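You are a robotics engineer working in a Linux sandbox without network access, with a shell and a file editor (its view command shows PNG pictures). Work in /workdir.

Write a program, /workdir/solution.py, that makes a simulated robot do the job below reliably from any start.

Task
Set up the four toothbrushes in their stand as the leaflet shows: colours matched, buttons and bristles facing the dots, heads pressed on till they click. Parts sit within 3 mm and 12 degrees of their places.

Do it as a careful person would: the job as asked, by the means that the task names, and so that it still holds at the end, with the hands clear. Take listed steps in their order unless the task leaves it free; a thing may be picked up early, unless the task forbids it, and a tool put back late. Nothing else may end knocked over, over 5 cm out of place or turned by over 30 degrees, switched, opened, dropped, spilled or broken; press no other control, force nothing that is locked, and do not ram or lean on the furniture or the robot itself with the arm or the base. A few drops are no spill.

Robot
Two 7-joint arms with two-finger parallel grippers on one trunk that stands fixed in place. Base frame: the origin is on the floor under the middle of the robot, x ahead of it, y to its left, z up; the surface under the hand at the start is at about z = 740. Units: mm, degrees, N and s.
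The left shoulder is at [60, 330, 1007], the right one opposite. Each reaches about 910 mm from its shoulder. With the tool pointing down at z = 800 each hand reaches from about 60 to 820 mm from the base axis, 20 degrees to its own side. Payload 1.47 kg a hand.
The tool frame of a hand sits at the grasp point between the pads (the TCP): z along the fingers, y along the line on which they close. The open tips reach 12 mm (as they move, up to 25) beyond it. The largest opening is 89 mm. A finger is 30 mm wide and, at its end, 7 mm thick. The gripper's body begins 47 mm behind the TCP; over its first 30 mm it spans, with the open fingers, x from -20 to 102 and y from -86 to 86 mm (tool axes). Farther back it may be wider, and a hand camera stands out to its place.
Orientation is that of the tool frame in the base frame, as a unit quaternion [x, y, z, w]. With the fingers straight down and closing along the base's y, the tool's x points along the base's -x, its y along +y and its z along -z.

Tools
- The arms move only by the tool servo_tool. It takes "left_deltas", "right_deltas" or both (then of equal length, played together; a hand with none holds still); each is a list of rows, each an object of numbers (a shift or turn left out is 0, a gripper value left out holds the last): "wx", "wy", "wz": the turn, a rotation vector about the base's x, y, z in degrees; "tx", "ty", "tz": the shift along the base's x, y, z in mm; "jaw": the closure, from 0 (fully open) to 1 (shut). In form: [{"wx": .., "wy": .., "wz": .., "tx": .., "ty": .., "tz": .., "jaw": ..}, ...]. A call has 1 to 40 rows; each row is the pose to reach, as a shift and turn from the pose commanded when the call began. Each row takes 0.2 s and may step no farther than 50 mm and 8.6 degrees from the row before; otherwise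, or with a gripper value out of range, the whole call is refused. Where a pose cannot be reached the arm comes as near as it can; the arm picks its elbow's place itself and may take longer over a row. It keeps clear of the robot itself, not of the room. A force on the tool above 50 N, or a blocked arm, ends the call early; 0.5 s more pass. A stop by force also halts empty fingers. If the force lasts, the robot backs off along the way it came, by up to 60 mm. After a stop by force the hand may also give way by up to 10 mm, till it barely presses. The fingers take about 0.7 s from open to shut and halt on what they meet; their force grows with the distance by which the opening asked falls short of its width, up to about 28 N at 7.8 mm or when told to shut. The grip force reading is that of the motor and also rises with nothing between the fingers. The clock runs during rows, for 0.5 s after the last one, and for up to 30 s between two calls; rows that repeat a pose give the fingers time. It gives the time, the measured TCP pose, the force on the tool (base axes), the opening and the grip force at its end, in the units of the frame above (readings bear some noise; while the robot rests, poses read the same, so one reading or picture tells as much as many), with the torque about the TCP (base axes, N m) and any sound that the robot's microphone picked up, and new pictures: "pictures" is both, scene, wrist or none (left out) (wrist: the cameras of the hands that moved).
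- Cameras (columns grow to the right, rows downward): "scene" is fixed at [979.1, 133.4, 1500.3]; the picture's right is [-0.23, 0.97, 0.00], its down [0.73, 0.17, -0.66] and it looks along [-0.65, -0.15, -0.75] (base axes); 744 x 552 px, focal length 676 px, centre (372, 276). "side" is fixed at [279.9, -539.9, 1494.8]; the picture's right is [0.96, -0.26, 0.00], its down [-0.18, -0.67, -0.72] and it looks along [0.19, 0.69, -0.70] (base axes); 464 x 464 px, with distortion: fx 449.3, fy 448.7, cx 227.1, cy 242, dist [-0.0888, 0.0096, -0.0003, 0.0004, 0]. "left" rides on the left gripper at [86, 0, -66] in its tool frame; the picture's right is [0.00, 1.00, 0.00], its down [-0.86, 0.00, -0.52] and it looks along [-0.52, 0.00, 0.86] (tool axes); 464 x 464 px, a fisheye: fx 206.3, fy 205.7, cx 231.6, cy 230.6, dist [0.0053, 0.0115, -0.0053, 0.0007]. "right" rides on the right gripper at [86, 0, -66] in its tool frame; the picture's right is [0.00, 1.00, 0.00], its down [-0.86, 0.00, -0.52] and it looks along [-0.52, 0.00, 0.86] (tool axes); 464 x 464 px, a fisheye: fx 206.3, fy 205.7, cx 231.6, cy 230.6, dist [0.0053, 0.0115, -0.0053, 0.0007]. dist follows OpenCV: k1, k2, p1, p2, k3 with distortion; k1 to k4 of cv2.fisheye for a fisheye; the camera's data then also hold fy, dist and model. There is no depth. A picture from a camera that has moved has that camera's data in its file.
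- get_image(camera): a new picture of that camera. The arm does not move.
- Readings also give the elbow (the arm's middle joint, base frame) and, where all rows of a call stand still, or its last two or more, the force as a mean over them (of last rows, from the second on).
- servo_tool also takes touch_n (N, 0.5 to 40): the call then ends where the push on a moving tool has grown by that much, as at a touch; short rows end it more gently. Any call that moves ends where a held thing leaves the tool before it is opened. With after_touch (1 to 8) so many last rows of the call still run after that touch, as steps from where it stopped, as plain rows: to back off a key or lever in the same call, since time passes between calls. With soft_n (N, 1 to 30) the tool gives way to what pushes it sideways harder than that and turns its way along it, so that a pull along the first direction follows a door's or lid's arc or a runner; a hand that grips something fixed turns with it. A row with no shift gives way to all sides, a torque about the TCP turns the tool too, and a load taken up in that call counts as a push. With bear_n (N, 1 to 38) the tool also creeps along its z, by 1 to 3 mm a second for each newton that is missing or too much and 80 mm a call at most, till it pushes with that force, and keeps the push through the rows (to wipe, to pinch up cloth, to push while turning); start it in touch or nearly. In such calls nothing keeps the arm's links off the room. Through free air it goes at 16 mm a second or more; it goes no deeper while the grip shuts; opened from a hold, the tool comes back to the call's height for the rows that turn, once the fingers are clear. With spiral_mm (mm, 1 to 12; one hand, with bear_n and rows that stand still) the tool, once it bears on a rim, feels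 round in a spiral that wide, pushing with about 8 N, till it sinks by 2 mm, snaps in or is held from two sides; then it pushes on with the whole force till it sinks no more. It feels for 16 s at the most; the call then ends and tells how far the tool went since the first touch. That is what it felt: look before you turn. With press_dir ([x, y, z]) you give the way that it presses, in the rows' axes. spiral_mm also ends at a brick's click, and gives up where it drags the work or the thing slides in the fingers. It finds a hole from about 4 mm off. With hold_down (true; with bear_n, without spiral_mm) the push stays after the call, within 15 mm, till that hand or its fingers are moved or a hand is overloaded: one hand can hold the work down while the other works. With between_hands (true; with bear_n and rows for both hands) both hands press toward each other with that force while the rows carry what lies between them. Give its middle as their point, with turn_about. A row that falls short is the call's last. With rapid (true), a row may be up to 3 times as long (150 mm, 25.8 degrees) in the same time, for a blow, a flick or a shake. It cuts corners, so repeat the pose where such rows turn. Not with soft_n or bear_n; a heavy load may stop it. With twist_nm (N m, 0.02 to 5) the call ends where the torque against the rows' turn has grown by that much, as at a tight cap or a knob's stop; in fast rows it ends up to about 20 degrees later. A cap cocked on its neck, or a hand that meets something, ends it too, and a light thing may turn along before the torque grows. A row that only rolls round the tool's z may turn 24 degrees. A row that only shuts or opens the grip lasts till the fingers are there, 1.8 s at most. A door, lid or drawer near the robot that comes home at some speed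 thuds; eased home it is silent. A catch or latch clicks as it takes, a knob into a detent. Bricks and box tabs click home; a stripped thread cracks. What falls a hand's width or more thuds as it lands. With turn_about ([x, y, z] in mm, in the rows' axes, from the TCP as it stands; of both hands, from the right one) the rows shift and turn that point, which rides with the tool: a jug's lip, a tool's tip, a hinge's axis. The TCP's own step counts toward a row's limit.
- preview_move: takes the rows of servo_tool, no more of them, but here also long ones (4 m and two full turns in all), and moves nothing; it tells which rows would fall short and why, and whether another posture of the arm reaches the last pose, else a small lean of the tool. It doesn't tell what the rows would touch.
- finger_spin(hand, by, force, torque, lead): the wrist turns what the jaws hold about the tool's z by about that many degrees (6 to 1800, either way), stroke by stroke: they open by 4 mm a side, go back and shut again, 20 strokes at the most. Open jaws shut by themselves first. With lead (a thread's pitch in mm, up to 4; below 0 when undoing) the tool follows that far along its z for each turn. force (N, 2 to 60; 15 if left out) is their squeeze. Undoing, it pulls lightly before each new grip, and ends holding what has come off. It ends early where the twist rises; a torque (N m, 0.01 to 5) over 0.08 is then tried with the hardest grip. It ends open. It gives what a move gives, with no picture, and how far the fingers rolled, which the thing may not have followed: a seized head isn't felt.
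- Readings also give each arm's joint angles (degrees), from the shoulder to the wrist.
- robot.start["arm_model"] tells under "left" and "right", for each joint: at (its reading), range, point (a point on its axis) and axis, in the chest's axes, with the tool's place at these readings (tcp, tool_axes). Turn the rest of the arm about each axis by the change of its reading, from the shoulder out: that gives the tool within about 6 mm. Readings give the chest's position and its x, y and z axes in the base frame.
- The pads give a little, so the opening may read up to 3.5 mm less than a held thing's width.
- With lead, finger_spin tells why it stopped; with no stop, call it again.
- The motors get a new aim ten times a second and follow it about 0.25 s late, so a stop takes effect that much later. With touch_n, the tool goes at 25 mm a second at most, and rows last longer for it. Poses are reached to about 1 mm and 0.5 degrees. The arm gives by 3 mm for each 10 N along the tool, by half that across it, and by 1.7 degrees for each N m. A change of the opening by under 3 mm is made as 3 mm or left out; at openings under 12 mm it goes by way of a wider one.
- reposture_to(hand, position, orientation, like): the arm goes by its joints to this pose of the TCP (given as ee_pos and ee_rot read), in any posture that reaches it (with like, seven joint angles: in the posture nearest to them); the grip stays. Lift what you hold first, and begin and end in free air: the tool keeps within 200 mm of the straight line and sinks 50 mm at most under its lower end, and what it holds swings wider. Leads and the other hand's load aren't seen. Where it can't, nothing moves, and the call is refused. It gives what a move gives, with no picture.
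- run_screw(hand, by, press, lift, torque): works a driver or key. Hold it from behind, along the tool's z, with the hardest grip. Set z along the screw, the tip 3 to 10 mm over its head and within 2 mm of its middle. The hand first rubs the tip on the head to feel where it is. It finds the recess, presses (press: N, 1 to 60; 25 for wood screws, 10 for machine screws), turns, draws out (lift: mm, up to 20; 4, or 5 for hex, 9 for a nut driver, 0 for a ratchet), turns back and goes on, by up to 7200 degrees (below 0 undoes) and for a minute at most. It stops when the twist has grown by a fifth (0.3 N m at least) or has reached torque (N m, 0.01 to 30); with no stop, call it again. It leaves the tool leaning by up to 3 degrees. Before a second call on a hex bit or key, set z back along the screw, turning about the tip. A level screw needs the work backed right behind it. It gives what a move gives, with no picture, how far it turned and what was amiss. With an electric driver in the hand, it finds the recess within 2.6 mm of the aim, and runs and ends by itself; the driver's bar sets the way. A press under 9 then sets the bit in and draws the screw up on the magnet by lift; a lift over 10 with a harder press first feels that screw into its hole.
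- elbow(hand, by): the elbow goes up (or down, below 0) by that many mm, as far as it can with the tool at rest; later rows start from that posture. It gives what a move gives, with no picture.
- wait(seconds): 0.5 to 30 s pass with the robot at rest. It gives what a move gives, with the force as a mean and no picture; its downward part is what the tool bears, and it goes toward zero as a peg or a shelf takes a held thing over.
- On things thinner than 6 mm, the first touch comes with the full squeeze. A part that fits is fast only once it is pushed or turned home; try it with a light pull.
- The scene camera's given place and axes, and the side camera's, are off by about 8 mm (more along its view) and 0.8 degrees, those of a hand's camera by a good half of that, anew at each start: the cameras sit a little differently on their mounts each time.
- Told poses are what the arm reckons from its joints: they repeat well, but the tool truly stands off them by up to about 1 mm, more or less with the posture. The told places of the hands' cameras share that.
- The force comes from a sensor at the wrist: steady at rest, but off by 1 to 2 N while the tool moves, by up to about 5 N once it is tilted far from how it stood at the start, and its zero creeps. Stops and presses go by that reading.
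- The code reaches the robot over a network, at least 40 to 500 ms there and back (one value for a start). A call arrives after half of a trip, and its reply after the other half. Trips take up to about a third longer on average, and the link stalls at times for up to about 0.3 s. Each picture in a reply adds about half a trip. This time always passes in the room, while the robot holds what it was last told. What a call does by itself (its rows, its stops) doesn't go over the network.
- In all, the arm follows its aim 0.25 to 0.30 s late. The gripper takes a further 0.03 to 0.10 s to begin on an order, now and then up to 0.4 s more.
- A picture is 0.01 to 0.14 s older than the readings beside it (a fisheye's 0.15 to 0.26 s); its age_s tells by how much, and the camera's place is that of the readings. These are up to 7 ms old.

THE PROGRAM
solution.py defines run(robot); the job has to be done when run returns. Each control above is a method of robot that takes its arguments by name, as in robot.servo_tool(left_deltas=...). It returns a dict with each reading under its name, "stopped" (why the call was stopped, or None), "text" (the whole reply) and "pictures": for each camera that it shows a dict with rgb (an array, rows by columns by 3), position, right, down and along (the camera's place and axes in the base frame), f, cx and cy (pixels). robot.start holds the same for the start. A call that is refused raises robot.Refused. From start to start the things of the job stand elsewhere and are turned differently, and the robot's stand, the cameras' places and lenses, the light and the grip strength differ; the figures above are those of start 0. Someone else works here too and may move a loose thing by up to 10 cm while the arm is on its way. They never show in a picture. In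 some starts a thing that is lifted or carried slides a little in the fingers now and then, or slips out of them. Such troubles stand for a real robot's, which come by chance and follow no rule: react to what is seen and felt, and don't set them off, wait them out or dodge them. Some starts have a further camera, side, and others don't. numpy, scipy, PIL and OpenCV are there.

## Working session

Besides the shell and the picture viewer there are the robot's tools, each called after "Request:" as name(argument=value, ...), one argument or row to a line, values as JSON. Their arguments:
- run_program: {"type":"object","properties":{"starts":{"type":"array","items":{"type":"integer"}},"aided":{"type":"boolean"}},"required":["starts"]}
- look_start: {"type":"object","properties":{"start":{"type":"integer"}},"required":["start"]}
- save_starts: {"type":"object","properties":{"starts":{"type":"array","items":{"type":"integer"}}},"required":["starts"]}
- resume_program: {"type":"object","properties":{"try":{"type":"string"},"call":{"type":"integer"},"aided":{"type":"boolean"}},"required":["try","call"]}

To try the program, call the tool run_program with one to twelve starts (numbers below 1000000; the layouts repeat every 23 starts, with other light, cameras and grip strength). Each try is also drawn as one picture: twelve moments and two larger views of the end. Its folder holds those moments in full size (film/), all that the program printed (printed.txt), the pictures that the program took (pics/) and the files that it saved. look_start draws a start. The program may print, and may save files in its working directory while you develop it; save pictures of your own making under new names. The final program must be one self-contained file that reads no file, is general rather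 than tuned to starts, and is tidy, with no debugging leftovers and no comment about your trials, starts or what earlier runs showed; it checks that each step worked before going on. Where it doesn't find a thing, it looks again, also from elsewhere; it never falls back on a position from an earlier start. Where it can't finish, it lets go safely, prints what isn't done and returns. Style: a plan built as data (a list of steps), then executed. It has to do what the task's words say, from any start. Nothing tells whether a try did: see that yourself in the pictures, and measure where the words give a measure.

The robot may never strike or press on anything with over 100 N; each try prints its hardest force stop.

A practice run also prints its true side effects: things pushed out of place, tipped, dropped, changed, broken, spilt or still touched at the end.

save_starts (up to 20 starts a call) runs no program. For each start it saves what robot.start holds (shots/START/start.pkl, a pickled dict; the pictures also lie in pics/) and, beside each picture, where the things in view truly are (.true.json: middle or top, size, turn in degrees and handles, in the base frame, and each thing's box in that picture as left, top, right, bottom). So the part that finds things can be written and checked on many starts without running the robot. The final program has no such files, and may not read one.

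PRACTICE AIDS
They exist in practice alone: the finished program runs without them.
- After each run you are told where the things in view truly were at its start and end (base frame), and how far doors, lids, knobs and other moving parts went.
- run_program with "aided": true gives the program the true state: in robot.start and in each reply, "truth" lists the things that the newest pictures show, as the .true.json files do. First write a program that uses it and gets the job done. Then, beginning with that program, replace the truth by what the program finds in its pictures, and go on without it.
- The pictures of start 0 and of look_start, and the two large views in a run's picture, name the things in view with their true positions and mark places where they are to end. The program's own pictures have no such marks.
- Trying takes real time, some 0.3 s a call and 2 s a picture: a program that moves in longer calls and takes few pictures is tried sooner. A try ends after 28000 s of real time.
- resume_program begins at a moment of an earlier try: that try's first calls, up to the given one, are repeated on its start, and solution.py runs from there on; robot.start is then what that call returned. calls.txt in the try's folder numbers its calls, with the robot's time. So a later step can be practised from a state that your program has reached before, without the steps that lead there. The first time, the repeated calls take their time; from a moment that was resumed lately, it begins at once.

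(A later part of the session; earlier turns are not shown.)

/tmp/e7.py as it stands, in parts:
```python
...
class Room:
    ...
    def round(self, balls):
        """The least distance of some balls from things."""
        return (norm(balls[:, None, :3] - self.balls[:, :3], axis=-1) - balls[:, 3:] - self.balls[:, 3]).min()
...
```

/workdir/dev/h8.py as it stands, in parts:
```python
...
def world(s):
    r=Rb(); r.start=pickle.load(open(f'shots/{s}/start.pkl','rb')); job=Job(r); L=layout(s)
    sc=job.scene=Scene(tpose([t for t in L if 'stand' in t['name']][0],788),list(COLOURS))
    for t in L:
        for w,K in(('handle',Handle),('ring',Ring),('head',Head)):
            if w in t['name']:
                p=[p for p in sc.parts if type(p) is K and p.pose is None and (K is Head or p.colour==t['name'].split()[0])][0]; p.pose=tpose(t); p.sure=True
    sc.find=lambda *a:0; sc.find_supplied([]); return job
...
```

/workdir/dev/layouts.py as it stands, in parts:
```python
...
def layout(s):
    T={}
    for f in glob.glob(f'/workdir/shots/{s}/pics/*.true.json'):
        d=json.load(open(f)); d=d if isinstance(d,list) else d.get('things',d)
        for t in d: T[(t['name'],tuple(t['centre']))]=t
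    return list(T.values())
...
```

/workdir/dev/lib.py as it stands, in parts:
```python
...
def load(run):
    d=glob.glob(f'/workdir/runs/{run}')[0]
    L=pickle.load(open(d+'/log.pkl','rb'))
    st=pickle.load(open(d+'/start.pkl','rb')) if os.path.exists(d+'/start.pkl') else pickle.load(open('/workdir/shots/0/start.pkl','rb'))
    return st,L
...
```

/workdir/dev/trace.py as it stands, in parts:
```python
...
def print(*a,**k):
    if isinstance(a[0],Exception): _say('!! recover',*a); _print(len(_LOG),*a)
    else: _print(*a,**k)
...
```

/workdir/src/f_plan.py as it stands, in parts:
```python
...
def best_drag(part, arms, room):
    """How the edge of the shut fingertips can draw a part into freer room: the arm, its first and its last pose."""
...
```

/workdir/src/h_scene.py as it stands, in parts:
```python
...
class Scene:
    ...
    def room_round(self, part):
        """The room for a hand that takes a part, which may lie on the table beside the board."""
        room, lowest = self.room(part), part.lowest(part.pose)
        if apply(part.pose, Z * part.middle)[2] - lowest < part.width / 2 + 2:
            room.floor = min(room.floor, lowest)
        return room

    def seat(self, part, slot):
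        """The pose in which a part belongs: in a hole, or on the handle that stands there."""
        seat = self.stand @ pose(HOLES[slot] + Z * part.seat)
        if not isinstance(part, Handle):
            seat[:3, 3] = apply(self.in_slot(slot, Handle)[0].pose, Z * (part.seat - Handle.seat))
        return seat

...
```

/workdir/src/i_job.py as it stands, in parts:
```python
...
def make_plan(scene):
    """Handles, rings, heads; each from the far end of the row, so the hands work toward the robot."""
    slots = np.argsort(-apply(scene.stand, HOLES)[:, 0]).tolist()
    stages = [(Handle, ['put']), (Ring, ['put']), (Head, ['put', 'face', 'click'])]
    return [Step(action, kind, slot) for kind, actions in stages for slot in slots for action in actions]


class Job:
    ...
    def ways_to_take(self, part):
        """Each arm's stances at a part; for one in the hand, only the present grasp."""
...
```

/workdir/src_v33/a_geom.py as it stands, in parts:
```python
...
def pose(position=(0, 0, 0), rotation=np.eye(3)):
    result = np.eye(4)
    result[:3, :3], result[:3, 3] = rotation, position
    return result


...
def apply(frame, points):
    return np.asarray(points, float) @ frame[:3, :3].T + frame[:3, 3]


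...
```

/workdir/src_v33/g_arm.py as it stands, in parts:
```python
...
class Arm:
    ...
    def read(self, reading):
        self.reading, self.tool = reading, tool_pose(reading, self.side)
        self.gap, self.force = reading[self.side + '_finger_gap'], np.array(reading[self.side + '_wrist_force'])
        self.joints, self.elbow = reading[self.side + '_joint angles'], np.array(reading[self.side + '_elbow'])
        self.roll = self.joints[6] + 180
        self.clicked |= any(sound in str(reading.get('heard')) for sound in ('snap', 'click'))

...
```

View /workdir/v/ring.png

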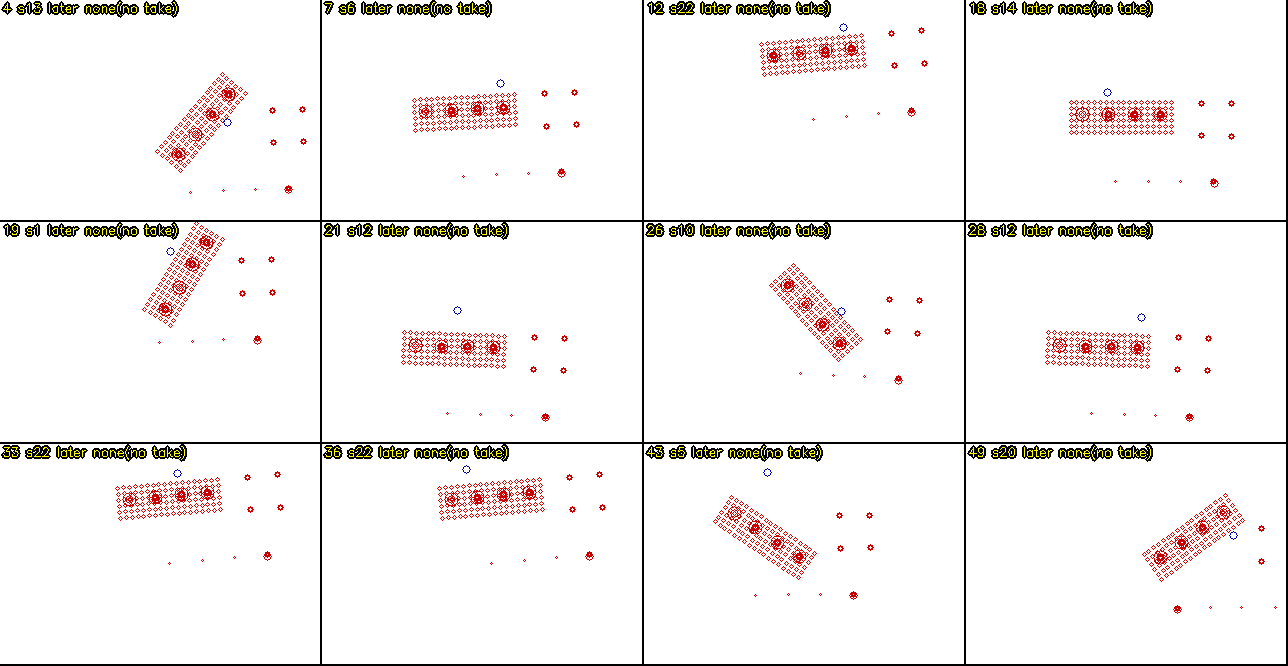

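```bash
cd /workdir; cat > /tmp/d.py <<'EOF'
exec(open('dev/h8.py').read().split("if __name__")[0])
for s in (13,20,0,5,10):
  job=world(s); sc=job.scene
  for st in make_plan(sc)[:4]:
    p=[p for p in sc.parts if type(p) is Handle and p.colour==sc.colours[st.slot]][0]; p.pose=sc.seat(p,st.slot); p.slot=st.slot
  p=[p for p in sc.parts if type(p) is Ring][0]; p.strayed=True; out=''
  for name,d,base in(('front',X,(34,10,0)),('back',-X,(-34,10,0)),('end+',Y,(0,104,0)),('end-',-Y,(0,-104,0))):
    out+=' %s(%+.1f):'%(name,(sc.stand[:3,:3]@d)[0])
    for off in(9,12,16,22,30,42,60):
        p.pose=pose(apply(sc.stand,np.add(base,d*off)-36*Z))
        take=min(c.min() for c in job.ways_to_take(p).values())
        out+='T' if np.isfinite(take) else 'd' if best_drag(p,job.arms,sc.room_round(p)) else '.'
  print(s,sc.stand[:2,3],out)
EOF
python3 /tmp/d.py
```

```text
13 [555. -83.]  front(+0.6):dTTTTTT back(-0.6):...dTTT end+(-0.8):dddTTTT end-(+0.8):.....TT
20 [ 613. -135.]  front(-0.8):..TTTTT back(+0.8):....TTT end+(+0.6):...dTTT end-(-0.6):ddddTTT
0 [525.  32.]  front(-1.0):...d..T back(+1.0):....... end+(-0.1):dd.TTTT end-(+0.1):dddTTTT
5 [613.  78.]  front(-0.8):ddddTTT back(+0.8):...TTTT end+(-0.6):..ddddT end-(+0.6):...dTTT
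10 [619. -24.]  front(+0.7):.TTTTTT back(-0.7):dddTTTT end+(+0.7):.....TT end-(-0.7):...dddd
```

```bash
cd /workdir; cat > /tmp/d2.py <<'EOF'
exec(open('dev/h8.py').read().split("if __name__")[0])
for s in range(23):
  sc=world(s).scene; L=[t for t in layout(s) if 'leaf' in t['name']]; m=sc.supplied.mean(0)
  B=[t for t in layout(s) if 'board' in t['name']]
  if s==0: print(L[0])
  print(s,'far%+.0f'%(sc.far-m[0]),[('leaf',(np.array(t['centre'][:2])-m[:2]).round().tolist(),t['yaw']) for t in L],[round(t['centre'][0]-m[0]) for t in B],end=' | ')
EOF
python3 /tmp/d2.py
```

```text
Traceback (most recent call last):
  File "/tmp/d2.py", line 5, in <module>
    if s==0: print(L[0])
                   ~^^^
IndexError: list index out of range
```

```bash
cd /workdir; cat > /tmp/d2.py <<'EOF'
exec(open('dev/h8.py').read().split("if __name__")[0])
LF={}
for d in glob.glob('runs/0[12]*_start*/log.pkl')[::1]:
    s=int(d.split('start')[1].split('/')[0])%23
    if s in LF or os.path.getsize(d)>3e8: continue
    try: L=pickle.load(open(d,'rb'))
    except Exception: continue
    for x in L[:20]:
        o=x[1] if isinstance(x,tuple) else x
        for t in (o.get('truth') or []) if isinstance(o,dict) else []:
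            if 'leaf' in t['name']: LF[s]=t
print(LF[min(LF)])
for s in sorted(LF):
  sc=world(s).scene; m=sc.supplied.mean(0); t=LF[s]
  print(s,'far%+.0f'%(sc.far-m[0]),(np.array(t['centre'][:2])-m[:2]).round().tolist(),t['yaw'],end=' | ')
EOF
python3 /tmp/d2.py
```

```text
{'name': 'toothbrush leaflet', 'centre': [763.0, -25.0, 873.0], 'size': [420.0, 193.0, 265.0], 'yaw': -90.0, 'tilt': 0, 'foot_top_z': [740.0, 1005.0]}
0 far+142 [294.0, -28.0] -90.0 | 1 far+197 [304.0, -77.0] -97.0 | 2 far+178 [325.0, 15.0] -100.0 | 3 far+181 [300.0, 75.0] -86.0 | 4 far+127 [309.0, -45.0] -85.0 | 5 far+158 [296.0, -29.0] -88.0 | 6 far+129 [302.0, 39.0] -94.0 | 7 far+136 [285.0, -29.0] -89.0 | 8 far+136 [320.0, 49.0] -97.0 | 9 far+138 [299.0, -2.0] -83.0 | 10 far+181 [326.0, 51.0] -97.0 | 11 far+172 [313.0, -32.0] -88.0 | 12 far+137 [305.0, -29.0] -80.0 | 13 far+195 [286.0, -99.0] -92.0 | 14 far+132 [306.0, 1.0] -92.0 | 15 far+136 [316.0, 21.0] -95.0 | 16 far+129 [299.0, -29.0] -87.0 | 17 far+126 [317.0, 26.0] -94.0 | 18 far+192 [305.0, -123.0] -89.0 | 19 far+127 [301.0, 27.0] -84.0 | 20 far+185 [295.0, -18.0] -94.0 | 21 far+193 [294.0, -21.0] -89.0 | 22 far+136 [316.0, -31.0] -87.0 | 
```

```bash
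cd /workdir && ls && wc -l src/*.py && cat dev/trace.py && cat dev/drop.py && cat dev/build.py
```

```text
dev
exp
out.txt
pics
runs
shots
solution.py
src
src_v2
src_v3
src_v31
src_v32
src_v33
start0
v
   93 src/a_geom.py
  209 src/b_shapes.py
  288 src/c_vision.py
  108 src/d_search.py
   64 src/e_calib.py
  247 src/f_plan.py
  186 src/g_arm.py
  216 src/h_scene.py
  495 src/i_job.py
 1906 total
import pickle as _pk, time as _time, traceback as _tb
_LOG=[]; _OUT=open('out.txt','w'); _S={}
def _say(*a): print(*a,file=_OUT,flush=True)
def _r(a,n=1): return '['+' '.join('%.*f'%(n,x) for x in np.ravel(a))+']'
def _truth(frame):
    T=_S.get('truth') or []
    if not T: return ''
    def mid(t): return np.array(t['centre'])
    best=min(T,key=lambda t:norm(mid(t)-apply(frame,Z*dict(handle=66,head=37).get(_S.get('word'),0))) if _S.get('word','') in t['name'] else 1e9)
    return ' true %s %s yaw%.0f tilt%s z%s'%(best['name'][:14],_r(best['centre'][:2],0),wrap(best['yaw']-90),best['tilt'],_r(best['foot_top_z'],0))
_read=Arm.read
def _read2(self,o):
    _read(self,o)
    if not hasattr(self,'aim'): return
    import inspect
    who=[f.function for f in inspect.stack(0)[2:7] if f.function not in('follow','move','shift','_w','carry_out','attempt','<listcomp>')][:2]
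    if o.get('truth'): _S['truth']=o['truth']
    _LOG.append(('/'.join(who),o))
    _say('%d %s t%.0f %s %s F%s g%.1f/%.0f %s %s'%(len(_LOG),self.side[0],o['t'],'/'.join(who),_r(as_stance(self.tool)),_r(self.force),self.gap,o[self.side+'_gripper_force'],(o['stopped'] or '')[17:75],o.get('heard') or ''),
         'held '+_r(self.held[:3,3]) if self.load else '')
Arm.read=_read2
_fit=fit; _FITS=[]
def fit(pieces,feature,guess,views,doubt,hiding=lambda view:(),stages=(2,2,1,.5,0,0,0,0),pivot=pose()):
    f=_fit(pieces,feature,guess,views,doubt,hiding,stages,pivot)
    import inspect
    who=[f.function for f in inspect.stack(0)[1:5] if f.function not in('fit_part','fit_body','<listcomp>')][0]; who='identify' if who=='round_tufts' else who
    if 'sightings' not in who:
        name=[k for k,v in globals().items() if v is pieces and k.isupper()]; name=name[0] if name else 'body'
        _S['word']='stand' if 'STAND' in name else 'handle' if 'HANDLE' in name else 'ring' if 'RING' in name else 'head'
        idx=[[i for i,(_,o) in enumerate(_LOG) if v.eye.side in o.get('pictures',{}) and o['pictures'][v.eye.side] is v.picture][0] for v in views]
        if name!='body' and (who!='identify' or len(_LOG)<18):
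            _FITS.append(dict(who=who,name=name,guess=guess,views=idx,side=[v.eye.side for v in views],doubt=doubt,hiding=[[np.float32(b[cv2.convexHull(v.project(b).astype(np.float32),returnPoints=False).ravel()]) for b in hiding(v)] for v in views],stages=stages,pivot=pivot,fit=tuple(f),call=len(_LOG),colour=_S.get('colour')))
            d=inv(guess@pivot)@f.pose@pivot
            _say('      %s %s %s yaw%.0f lean%.1f d%s%s m%.2f s%.2f'%(who,name,_r(f.pose[:3,3]),yaw_of(f.pose),lean_of(f.pose),_r(d[:3,3]),_r(rotvec(d)),f.match,f.sharp)+(_truth(f.pose) if who!='identify' else ''))
    return f
def _wrap(cls,name,before=None,after=None):
    old=getattr(cls,name)
    def _w(self,*a,**k):
        if before: before(self,*a,**k)
        r=old(self,*a,**k)
        if after: after(self,r,*a,**k)
        return r
    setattr(cls,name,_w)
def _col(self,part,*a,**k): _S['colour']=part.colour
for _n in('find','measure'): _wrap(Scene,_n,_col)
_wrap(Scene,'measure_front',None,lambda s,r,*a:_say('      front',r))
_wrap(Scene,'measure_handle',lambda s,slot,v:_S.update(colour=s.colours[slot]))
_wrap(Job,'measure_grip',lambda s,v:_S.update(colour=s.arm.load.colour))
_wrap(Job,'take',lambda s,p,slot:_say('== take',p,'slot',slot))
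_TAPS=[]
def _fi(s,p,seat): _say('   seat',_r(seat[:3,3]),'cost %.1f'%s.grasp.cost,'tilt %.0f'%(180-lean_of(s.grasp.tool)),'spin',SPINS[s.grasp.spin]); _TAPS.append([type(p).__name__[:2],0,len(_LOG),seat,s.arm.grip,s.arm.side])
_wrap(Job,'feel_in',_fi)
def _hi(s,r,goal,h):
    if _TAPS and len(h)>1 and s.load: _TAPS[-1][1]+=1
_wrap(Arm,'home_in',None,_hi)
_print=print
def print(*a,**k):
    if isinstance(a[0],Exception): _say('!! recover',*a); _print(len(_LOG),*a)
    else: _print(*a,**k)
for _n in('doubt_slot','put_aside','search','find_stand'): _wrap(Job,_n,(lambda n:lambda s,*a:(_say('!!',n,*a),_print(len(_LOG),n,*a[:1])))(_n))
_STRAYS=[]
def _idx(views): return [([i for i,(_,o) in enumerate(_LOG) if v.eye.side in o.get('pictures',{}) and o['pictures'][v.eye.side] is v.picture][0],v.eye.side) for v in views]
def _fs(s,p,views,zone,k): _STRAYS.append(dict(call=len(_LOG),part=s.parts.index(p),views=_idx(views),zone=zone,parts=[(q.pose,q.slot,q.strayed) for q in s.parts],scene={k:v for k,v in vars(s).items() if k!='parts'}))
def _fs2(s,r,p,views,zone,k):
    _STRAYS[-1]['found']=p.pose if r else None; _S['word']=type(p).__name__.lower()
    _say('   stray',p,len(views),(_r(apply(p.pose,Z*dict(handle=66,ring=4,head=37.5)[_S['word']]),0)+' lean %.0f'%lean_of(p.pose)+_truth(p.pose)) if r else 'none')
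_wrap(Scene,'find_stray',_fs,_fs2)
def _co(s,p,g): _say('   grasp',g.arm.side,'cost %.0f'%g.cost,'tilt %.0f'%(180-lean_of(g.tool)),'at',_r(apply(g.tool,Z*TIP),0),'final' if g.final else 'to '+_r(g.goal[:3,3],0)+' lean %.0f'%lean_of(g.goal))
_wrap(Job,'close_on',_co)
_wrap(Job,'face',lambda s,st:_say('== face',st.slot))
def _cw(arm,*a,_old=choose_way):
    r=_old(arm,*a)
    if r[0]>5: _say('!! tight way %.0f'%r[0])
    return r
choose_way=_cw
_init=Job.__init__
def _init2(self,robot): _init(self,robot); _S['job']=self
Job.__init__=_init2
_run=run
def run(robot):
    _pk.dump(robot.start,open('start.pkl','wb'))
    try: _run(robot)
    finally:
        job=_S['job']
        _pk.dump(_LOG,open('log.pkl','wb'))
        _pk.dump(dict(strays=_STRAYS,fits=_FITS,taps=_TAPS,eyes={a.side:(a.eye.mount,a.eye.gain) for a in job.arms}),open('fits.pkl','wb'))
        print('taps',' '.join('%s%d'%tuple(t[:2]) for t in _TAPS))
        print(_verdict())
def _verdict():
    T=_S.get('truth') or []; T={(t['name'],tuple(t['centre'])):t for t in T}.values()
    st=[t for t in T if 'stand' in t['name']]
    if not st: return ''
    return 'yaws '+' '.join('%s%d'%(t['name'][:1],wrap(t['yaw']-st[0]['yaw'])) for t in T if t['foot_top_z'][1]>890 and 'ring' not in t['name'] and 'leaf' not in t['name'])
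import random as _random, inspect as _inspect
_DROP=dict(rng=None,done=set(),now=None)
def _mark(s,r,p,slot):
    if _DROP['rng'] is None: _DROP['rng']=_random.Random(int(abs(s.scene.stand[0,3])*1000))
    if id(p) not in _DROP['done']:
        _DROP['done'].add(id(p))
        if _DROP['rng'].random()<(.15 if isinstance(p,Head) else .3): _DROP['now']=p
_wrap(Job,'take',None,_mark)
_follow=Arm.follow
def follow(self,tools,gap=None,**k):
    tools=list(tools)
    if self.load and _DROP['now'] is self.load and _inspect.stack(0)[1].function=='travel' and len(tools)>5:
        _DROP['now']=None; n=_DROP['rng'].randint(1,min(17,len(tools)-4)); rows=self.rows(tools[:n+2])
        for r in rows[n:]: r['jaw']=float(1-(self.gap+14)/FULL_GAP)
        self.read(self.robot.servo_tool(**{self.side+'_deltas':rows})); self.aim=self.tool
        raise Slip(f'the {self.load} was DROPPED')
    return _follow(self,tools,gap,**k)
Arm.follow=follow
import glob,sys
# usage: build.py [extra dev file ...]  -> solution.py
text='\n\n'.join(open(f).read().strip('\n')+'\n' for f in sorted(glob.glob('/workdir/src/[a-z]_*.py'))+sys.argv[1:])
open('/workdir/solution.py','w').write(text)
```

```bash
cd /workdir && cat src/h_scene.py
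```

```text
# ----------------------------------------------------------------------------- what stands where

ZONE = ((280, 900), (-460, 460))            # the part of the table that is searched, in x and y


class Scene:
    """The stand and the parts, as last seen. A part in a hand, or a lost one, has no pose."""

    def __init__(self, stand, colours):
        self.stand, self.colours = stand, colours
        self.board = stand[2, 3] - STAND_SIZE[2]
        self.parts = [kind(colour) for kind in (Handle, Ring) for colour in colours] + [Head('teal') for _ in colours]
        self.supplied = np.zeros((0, 3))    # where the parts stood at first
        self.pegs = np.zeros((0, 4))        # balls for the pegs that the rings and heads stood on
        self.far = 0                        # beyond this, the leaflet may stand

    def known(self, *but):
        return [part for part in self.parts if part.pose is not None and part not in but]

    def in_slot(self, slot, kind=Part):
        return [part for part in self.parts if part.slot == slot and isinstance(part, kind)]

    def peg_under(self, part):
        """Which of the pegs' balls a part stands on."""
        if part.pose is None or not stands(part.pose):
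            return np.zeros(len(self.pegs), bool)
        return norm(self.pegs[:, :2] - part.pose[:2, 3], axis=1) < 8

    def room(self, *but):
        pegs = self.pegs[~np.any([self.peg_under(part) for part in but], 0)] if but else self.pegs
        things = {part: placed(part.pose, part.balls) for part in self.known()} | {self: placed(self.stand, STAND_BALLS)}
        far = max(self.far, *(balls[:, 0].max() + 20 for balls in things.values()))
        return Room(np.vstack([balls for thing, balls in things.items() if thing not in but] + [pegs]),
                    self.stand, self.board, far)

    def room_round(self, part):
        """The room for a hand that takes a part, which may lie on the table beside the board."""
        room, lowest = self.room(part), part.lowest(part.pose)
        if apply(part.pose, Z * part.middle)[2] - lowest < part.width / 2 + 2:
            room.floor = min(room.floor, lowest)
        return room

    def seat(self, part, slot):
        """The pose in which a part belongs: in a hole, or on the handle that stands there."""
        seat = self.stand @ pose(HOLES[slot] + Z * part.seat)
        if not isinstance(part, Handle):
            seat[:3, 3] = apply(self.in_slot(slot, Handle)[0].pose, Z * (part.seat - Handle.seat))
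        return seat

    def free_places(self, part, attitudes, count):
        """Poses of a part on the board, amid the other things: the freest, and unlike each other."""
        balls = np.vstack([self.room(part).balls, self.pegs])
        border = cv2.convexHull(self.supplied[:, :2].astype(np.float32))
        grid = level_grid(ZONE, self.board, 6)
        free = np.zeros(grid.shape[:2])
        for index, point in zip(np.ndindex(free.shape), grid.reshape(-1, 3)):
            if (inside := cv2.pointPolygonTest(border, tuple(point[:2]), True) + 25) > 0:
                free[index] = min(5 * inside, (norm(point[:2] - balls[:, :2], axis=1) - balls[:, 3]).min())
        frames = np.array([pose(point) @ attitude for point in grid[::2, ::2][free[::2, ::2] > 20] for attitude in attitudes])
        axes = frames[:, None, :2, 3] + part.balls[:, 2:3] * frames[:, None, :2, 2]
        column, row = np.moveaxis(np.round((axes - grid[0, 0, :2]) / 6).astype(int), -1, 0)
        spare = (free[row.clip(0, len(free) - 1), column.clip(0, free.shape[1] - 1)] - part.balls[:, 3]).min(1)
        kept, ends = [], frames[:, :2] @ [(0, 0), (0, 0), (0, 120), (1, 1)]
        for index in np.argsort(-spare)[:(spare > 8).sum()]:
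            if len(kept) < count and (norm(ends[kept] - ends[index], axis=1).max(1) > 45).all():
                kept.append(index)
        return frames[kept]

    def rests(self, part):
        """Where a part can be stood, turned as the stand is."""
        return self.free_places(part, [upright(0 * Z, yaw_of(self.stand))], 12)

    def beds(self, part):
        """Where a part can be laid; a ring is set on its edge so that it settles flat."""
        lying = lying_on([Z * part.middle], [part.bed_slant])[0]
        lying = pose(Z * (part.radius + part.bed_slant / 10)) @ lying
        return self.free_places(part, [turn(Z * yaw) @ lying for yaw in range(0, 360, 20)], 60)

    def hiding(self, point, *but, stand=True):
        """For each view, the bodies that may hide a point; with no point, all of them."""
        bodies = [apply(part.pose, outline(part.pieces)) for part in self.known(*but)]
        if stand and (point is None or (2 * abs(apply(inv(self.stand), point)) > STAND_SIZE)[:2].any()):
            bodies += [apply(self.stand, block) for block in STAND_BLOCKS]

        def nearer(view):
            eye = view.camera[:2, 3]
            reach = np.inf if point is None else norm(point[:2] - eye)
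            return [body for body in bodies if norm(body.mean(0)[:2] - eye) < reach] + view.held
        return nearer

    def find_supplied(self, views):
        for part in self.parts:
            self.find(part, views, ZONE, [(self.board + part.perch + part.key[2], [pose(-part.key)])], 4, .75)
        self.supplied = np.array([self.stand[:3, 3]] + [part.pose[:3, 3] for part in self.known()])
        self.pegs = np.reshape([np.add(ball, (*part.pose[:2, 3], self.board, 0))
                                for part in self.known() for ball in part.peg], (-1, 4))
        self.far = self.room().far + 15

    def levels(self, part):
        """The heights on which a part may stand: table, board, peg and the top of the stand."""
        return sorted({self.board - BOARD_HEIGHT, self.board, self.board + part.perch, self.stand[2, 3]})

    def find_stray(self, part, views, zone, strictness):
        """Search the views for a part that may stand, lie or lean anywhere in a zone."""
        places = [(level + part.key[2], [pose(-part.key)]) for level in self.levels(part)]
        places += [(self.board + part.radius + rise, part.lying) for rise in (-BOARD_HEIGHT, -6, 0, 6, 14, 24, 36, 48)]
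        if not self.find(part, views, zone, places, 6, strictness):
            return False
        if isinstance(part, Ring) and part.pose[:3, 2] @ (Z - .3 * X) < 0:
            part.pose = part.end_for_end(part.pose)
        foot = apply(part.pose, Z * part.middle) - Z * part.middle
        level = min(self.levels(part), key=lambda level: abs(level - foot[2]))
        if lean_of(part.pose) < (18 if isinstance(part, Ring) else 8) and abs(level - foot[2]) < 3:
            part.pose = upright((*foot[:2], level), yaw_of(part.pose))
        return True

    def is_free(self, part, frame):
        """Whether a part could be at a pose, given the stand and the other parts."""
        return (off_stand(self.stand, apply(frame, outline(part.pieces))).min() > -4
                and all(norm(apply(frame, part.key) - apply(other.pose, other.key)) > 12 for other in self.known(part)))

    def find(self, part, views, zone, places, tries, strictness):
        """Search the views for a part. places lists heights, each with the attitudes about it."""
        def fitted(guess):
            return identify(part, guess, views, self.hiding(apply(guess, part.key), part))

        def passes(found, strictness):
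            return found.match > strictness * part.least_match and found.sharp > .45 and self.is_free(part, found.pose)

        fits = []
        hiding = self.hiding(None, part, stand=isinstance(part, Ring) and not part.strayed)
        for guess in candidates(part, views, zone, places, hiding)[:tries]:
            fits.append(fitted(guess))
            if len(places) == 1 and passes(fits[-1], 1):
                break
        if fits and isinstance(part, Handle) and not stands(best := max(fits, key=merit).pose):
            fits.append(fitted(part.end_for_end(best)))
        fits = [found for found in fits if passes(found, strictness)]
        if fits:
            part.pose, part.sure = max(fits, key=merit).pose, True
        return bool(fits)

    def round_about(self, part):
        """For each view, the bodies that may hide a part."""
        if part.slot is not None:
            return self.hiding(part.pose[:3, 3], *self.in_slot(part.slot), stand=False)
        return self.hiding(apply(part.pose, part.key), part)

    def measure(self, part, views, rough=False):
        """Refine a part's pose from close by. Tells whether it shows there."""
        hiding = self.round_about(part)
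        guess = fit_body(part, part.pose, views, 4, hiding) if rough else part.pose
        found = fit_part(part, guess, views, 2, hiding)
        there = part.shows(found, views) and norm((found.pose - part.pose) @ (0, 0, part.middle, 1)) < 10
        if there:
            part.pose = found.pose
        return there

    def measure_front(self, part, view):
        """Refine a part's pose, finding anew how it is turned if need be. Tells whether its front shows."""
        def front_shows():
            button, below = Evidence([view], part.feature).at(apply(part.pose, [BUTTON, BUTTON - 14 * Z]))
            return part.front_in(part.pose, [view]) and (isinstance(part, Head) or below - button > .4)

        there = self.measure(part, [view], rough=part.slot is None)
        if there and front_shows():
            return True
        if not there and part.slot is None:
            part.lose()
            raise Mishap(f'the {part} is not where it was')
        part.pose = best_spin(part, part.pose, [view], self.round_about(part))
        if part.front_in(part.pose, [view]) and self.measure(part, [view]) and front_shows():
            return True
        away = (part.pose - view.camera)[:2, 3]
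        part.pose = upright(part.pose[:3, 3], np.degrees(np.arctan2(away[1], away[0])) + 50)
        return False

    def measure_stand(self, views, guess=None):
        """Refine the stand's pose from close by; what is in it moves along. Tells whether it is there."""
        guess = self.stand if guess is None else guess
        found = fit(STAND_TOP, printed(*COLOURS), guess, views, (2, 2, .7, 0, 0, 1),
                    self.hiding(None, stand=False), (2, 1, .5, 0, 0, 0))
        there = found.match > .55 and not differ(found.pose, guess, 8, 4)
        if there:
            for part in self.known():
                if part.slot is not None:
                    part.pose = found.pose @ inv(self.stand) @ part.pose
            self.stand = found.pose
        return there

    def find_stand(self, views):
        """Search the views for the stand, where it was and round about."""
        if self.measure_stand(views):
            return True
        zone = self.stand[:2, 3:] + (-220, 220)
        found = search_stand(views, zone, self.stand[2, 3], lambda view: view.held, self.colours)
        return bool(found) and norm((found[0] - self.stand)[:3, 3]) < 130 and self.measure_stand(views, found[0])

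    def measure_handle(self, slot, views):
        """Refine the place of a handle in the stand. Tells whether it is there."""
        handle = self.in_slot(slot, Handle)[0]
        pieces = RINGED_HANDLE if self.in_slot(slot, Ring) else SEATED_HANDLE
        hiding = self.hiding(handle.pose[:3, 3], *self.in_slot(slot), stand=False)
        found = fit(pieces, handle.feature, handle.pose, views, (2, 2, .7, 0, 0, 0), hiding, (1.5, 1, .5, 0, 0, 0))
        there = handle.shows(found, views) and not differ(found.pose, self.seat(handle, slot), 7, 25)
        if there:
            handle.pose = found.pose
        return there

    def ring_shows(self, ring, view):
        """Whether a view from the side shows a ring's colour in place of the white of the collar."""
        if not self.measure_handle(ring.slot, [view]):
            return False
        collar = self.seat(ring, ring.slot)[:3, 3] + 3.5 * Z
        toward = unit((view.camera[:3, 3] - collar) * (1, 1, 0))
        return Evidence([view], ring.feature).at(np.array([collar + 5.8 * toward]))[0] > .7
```

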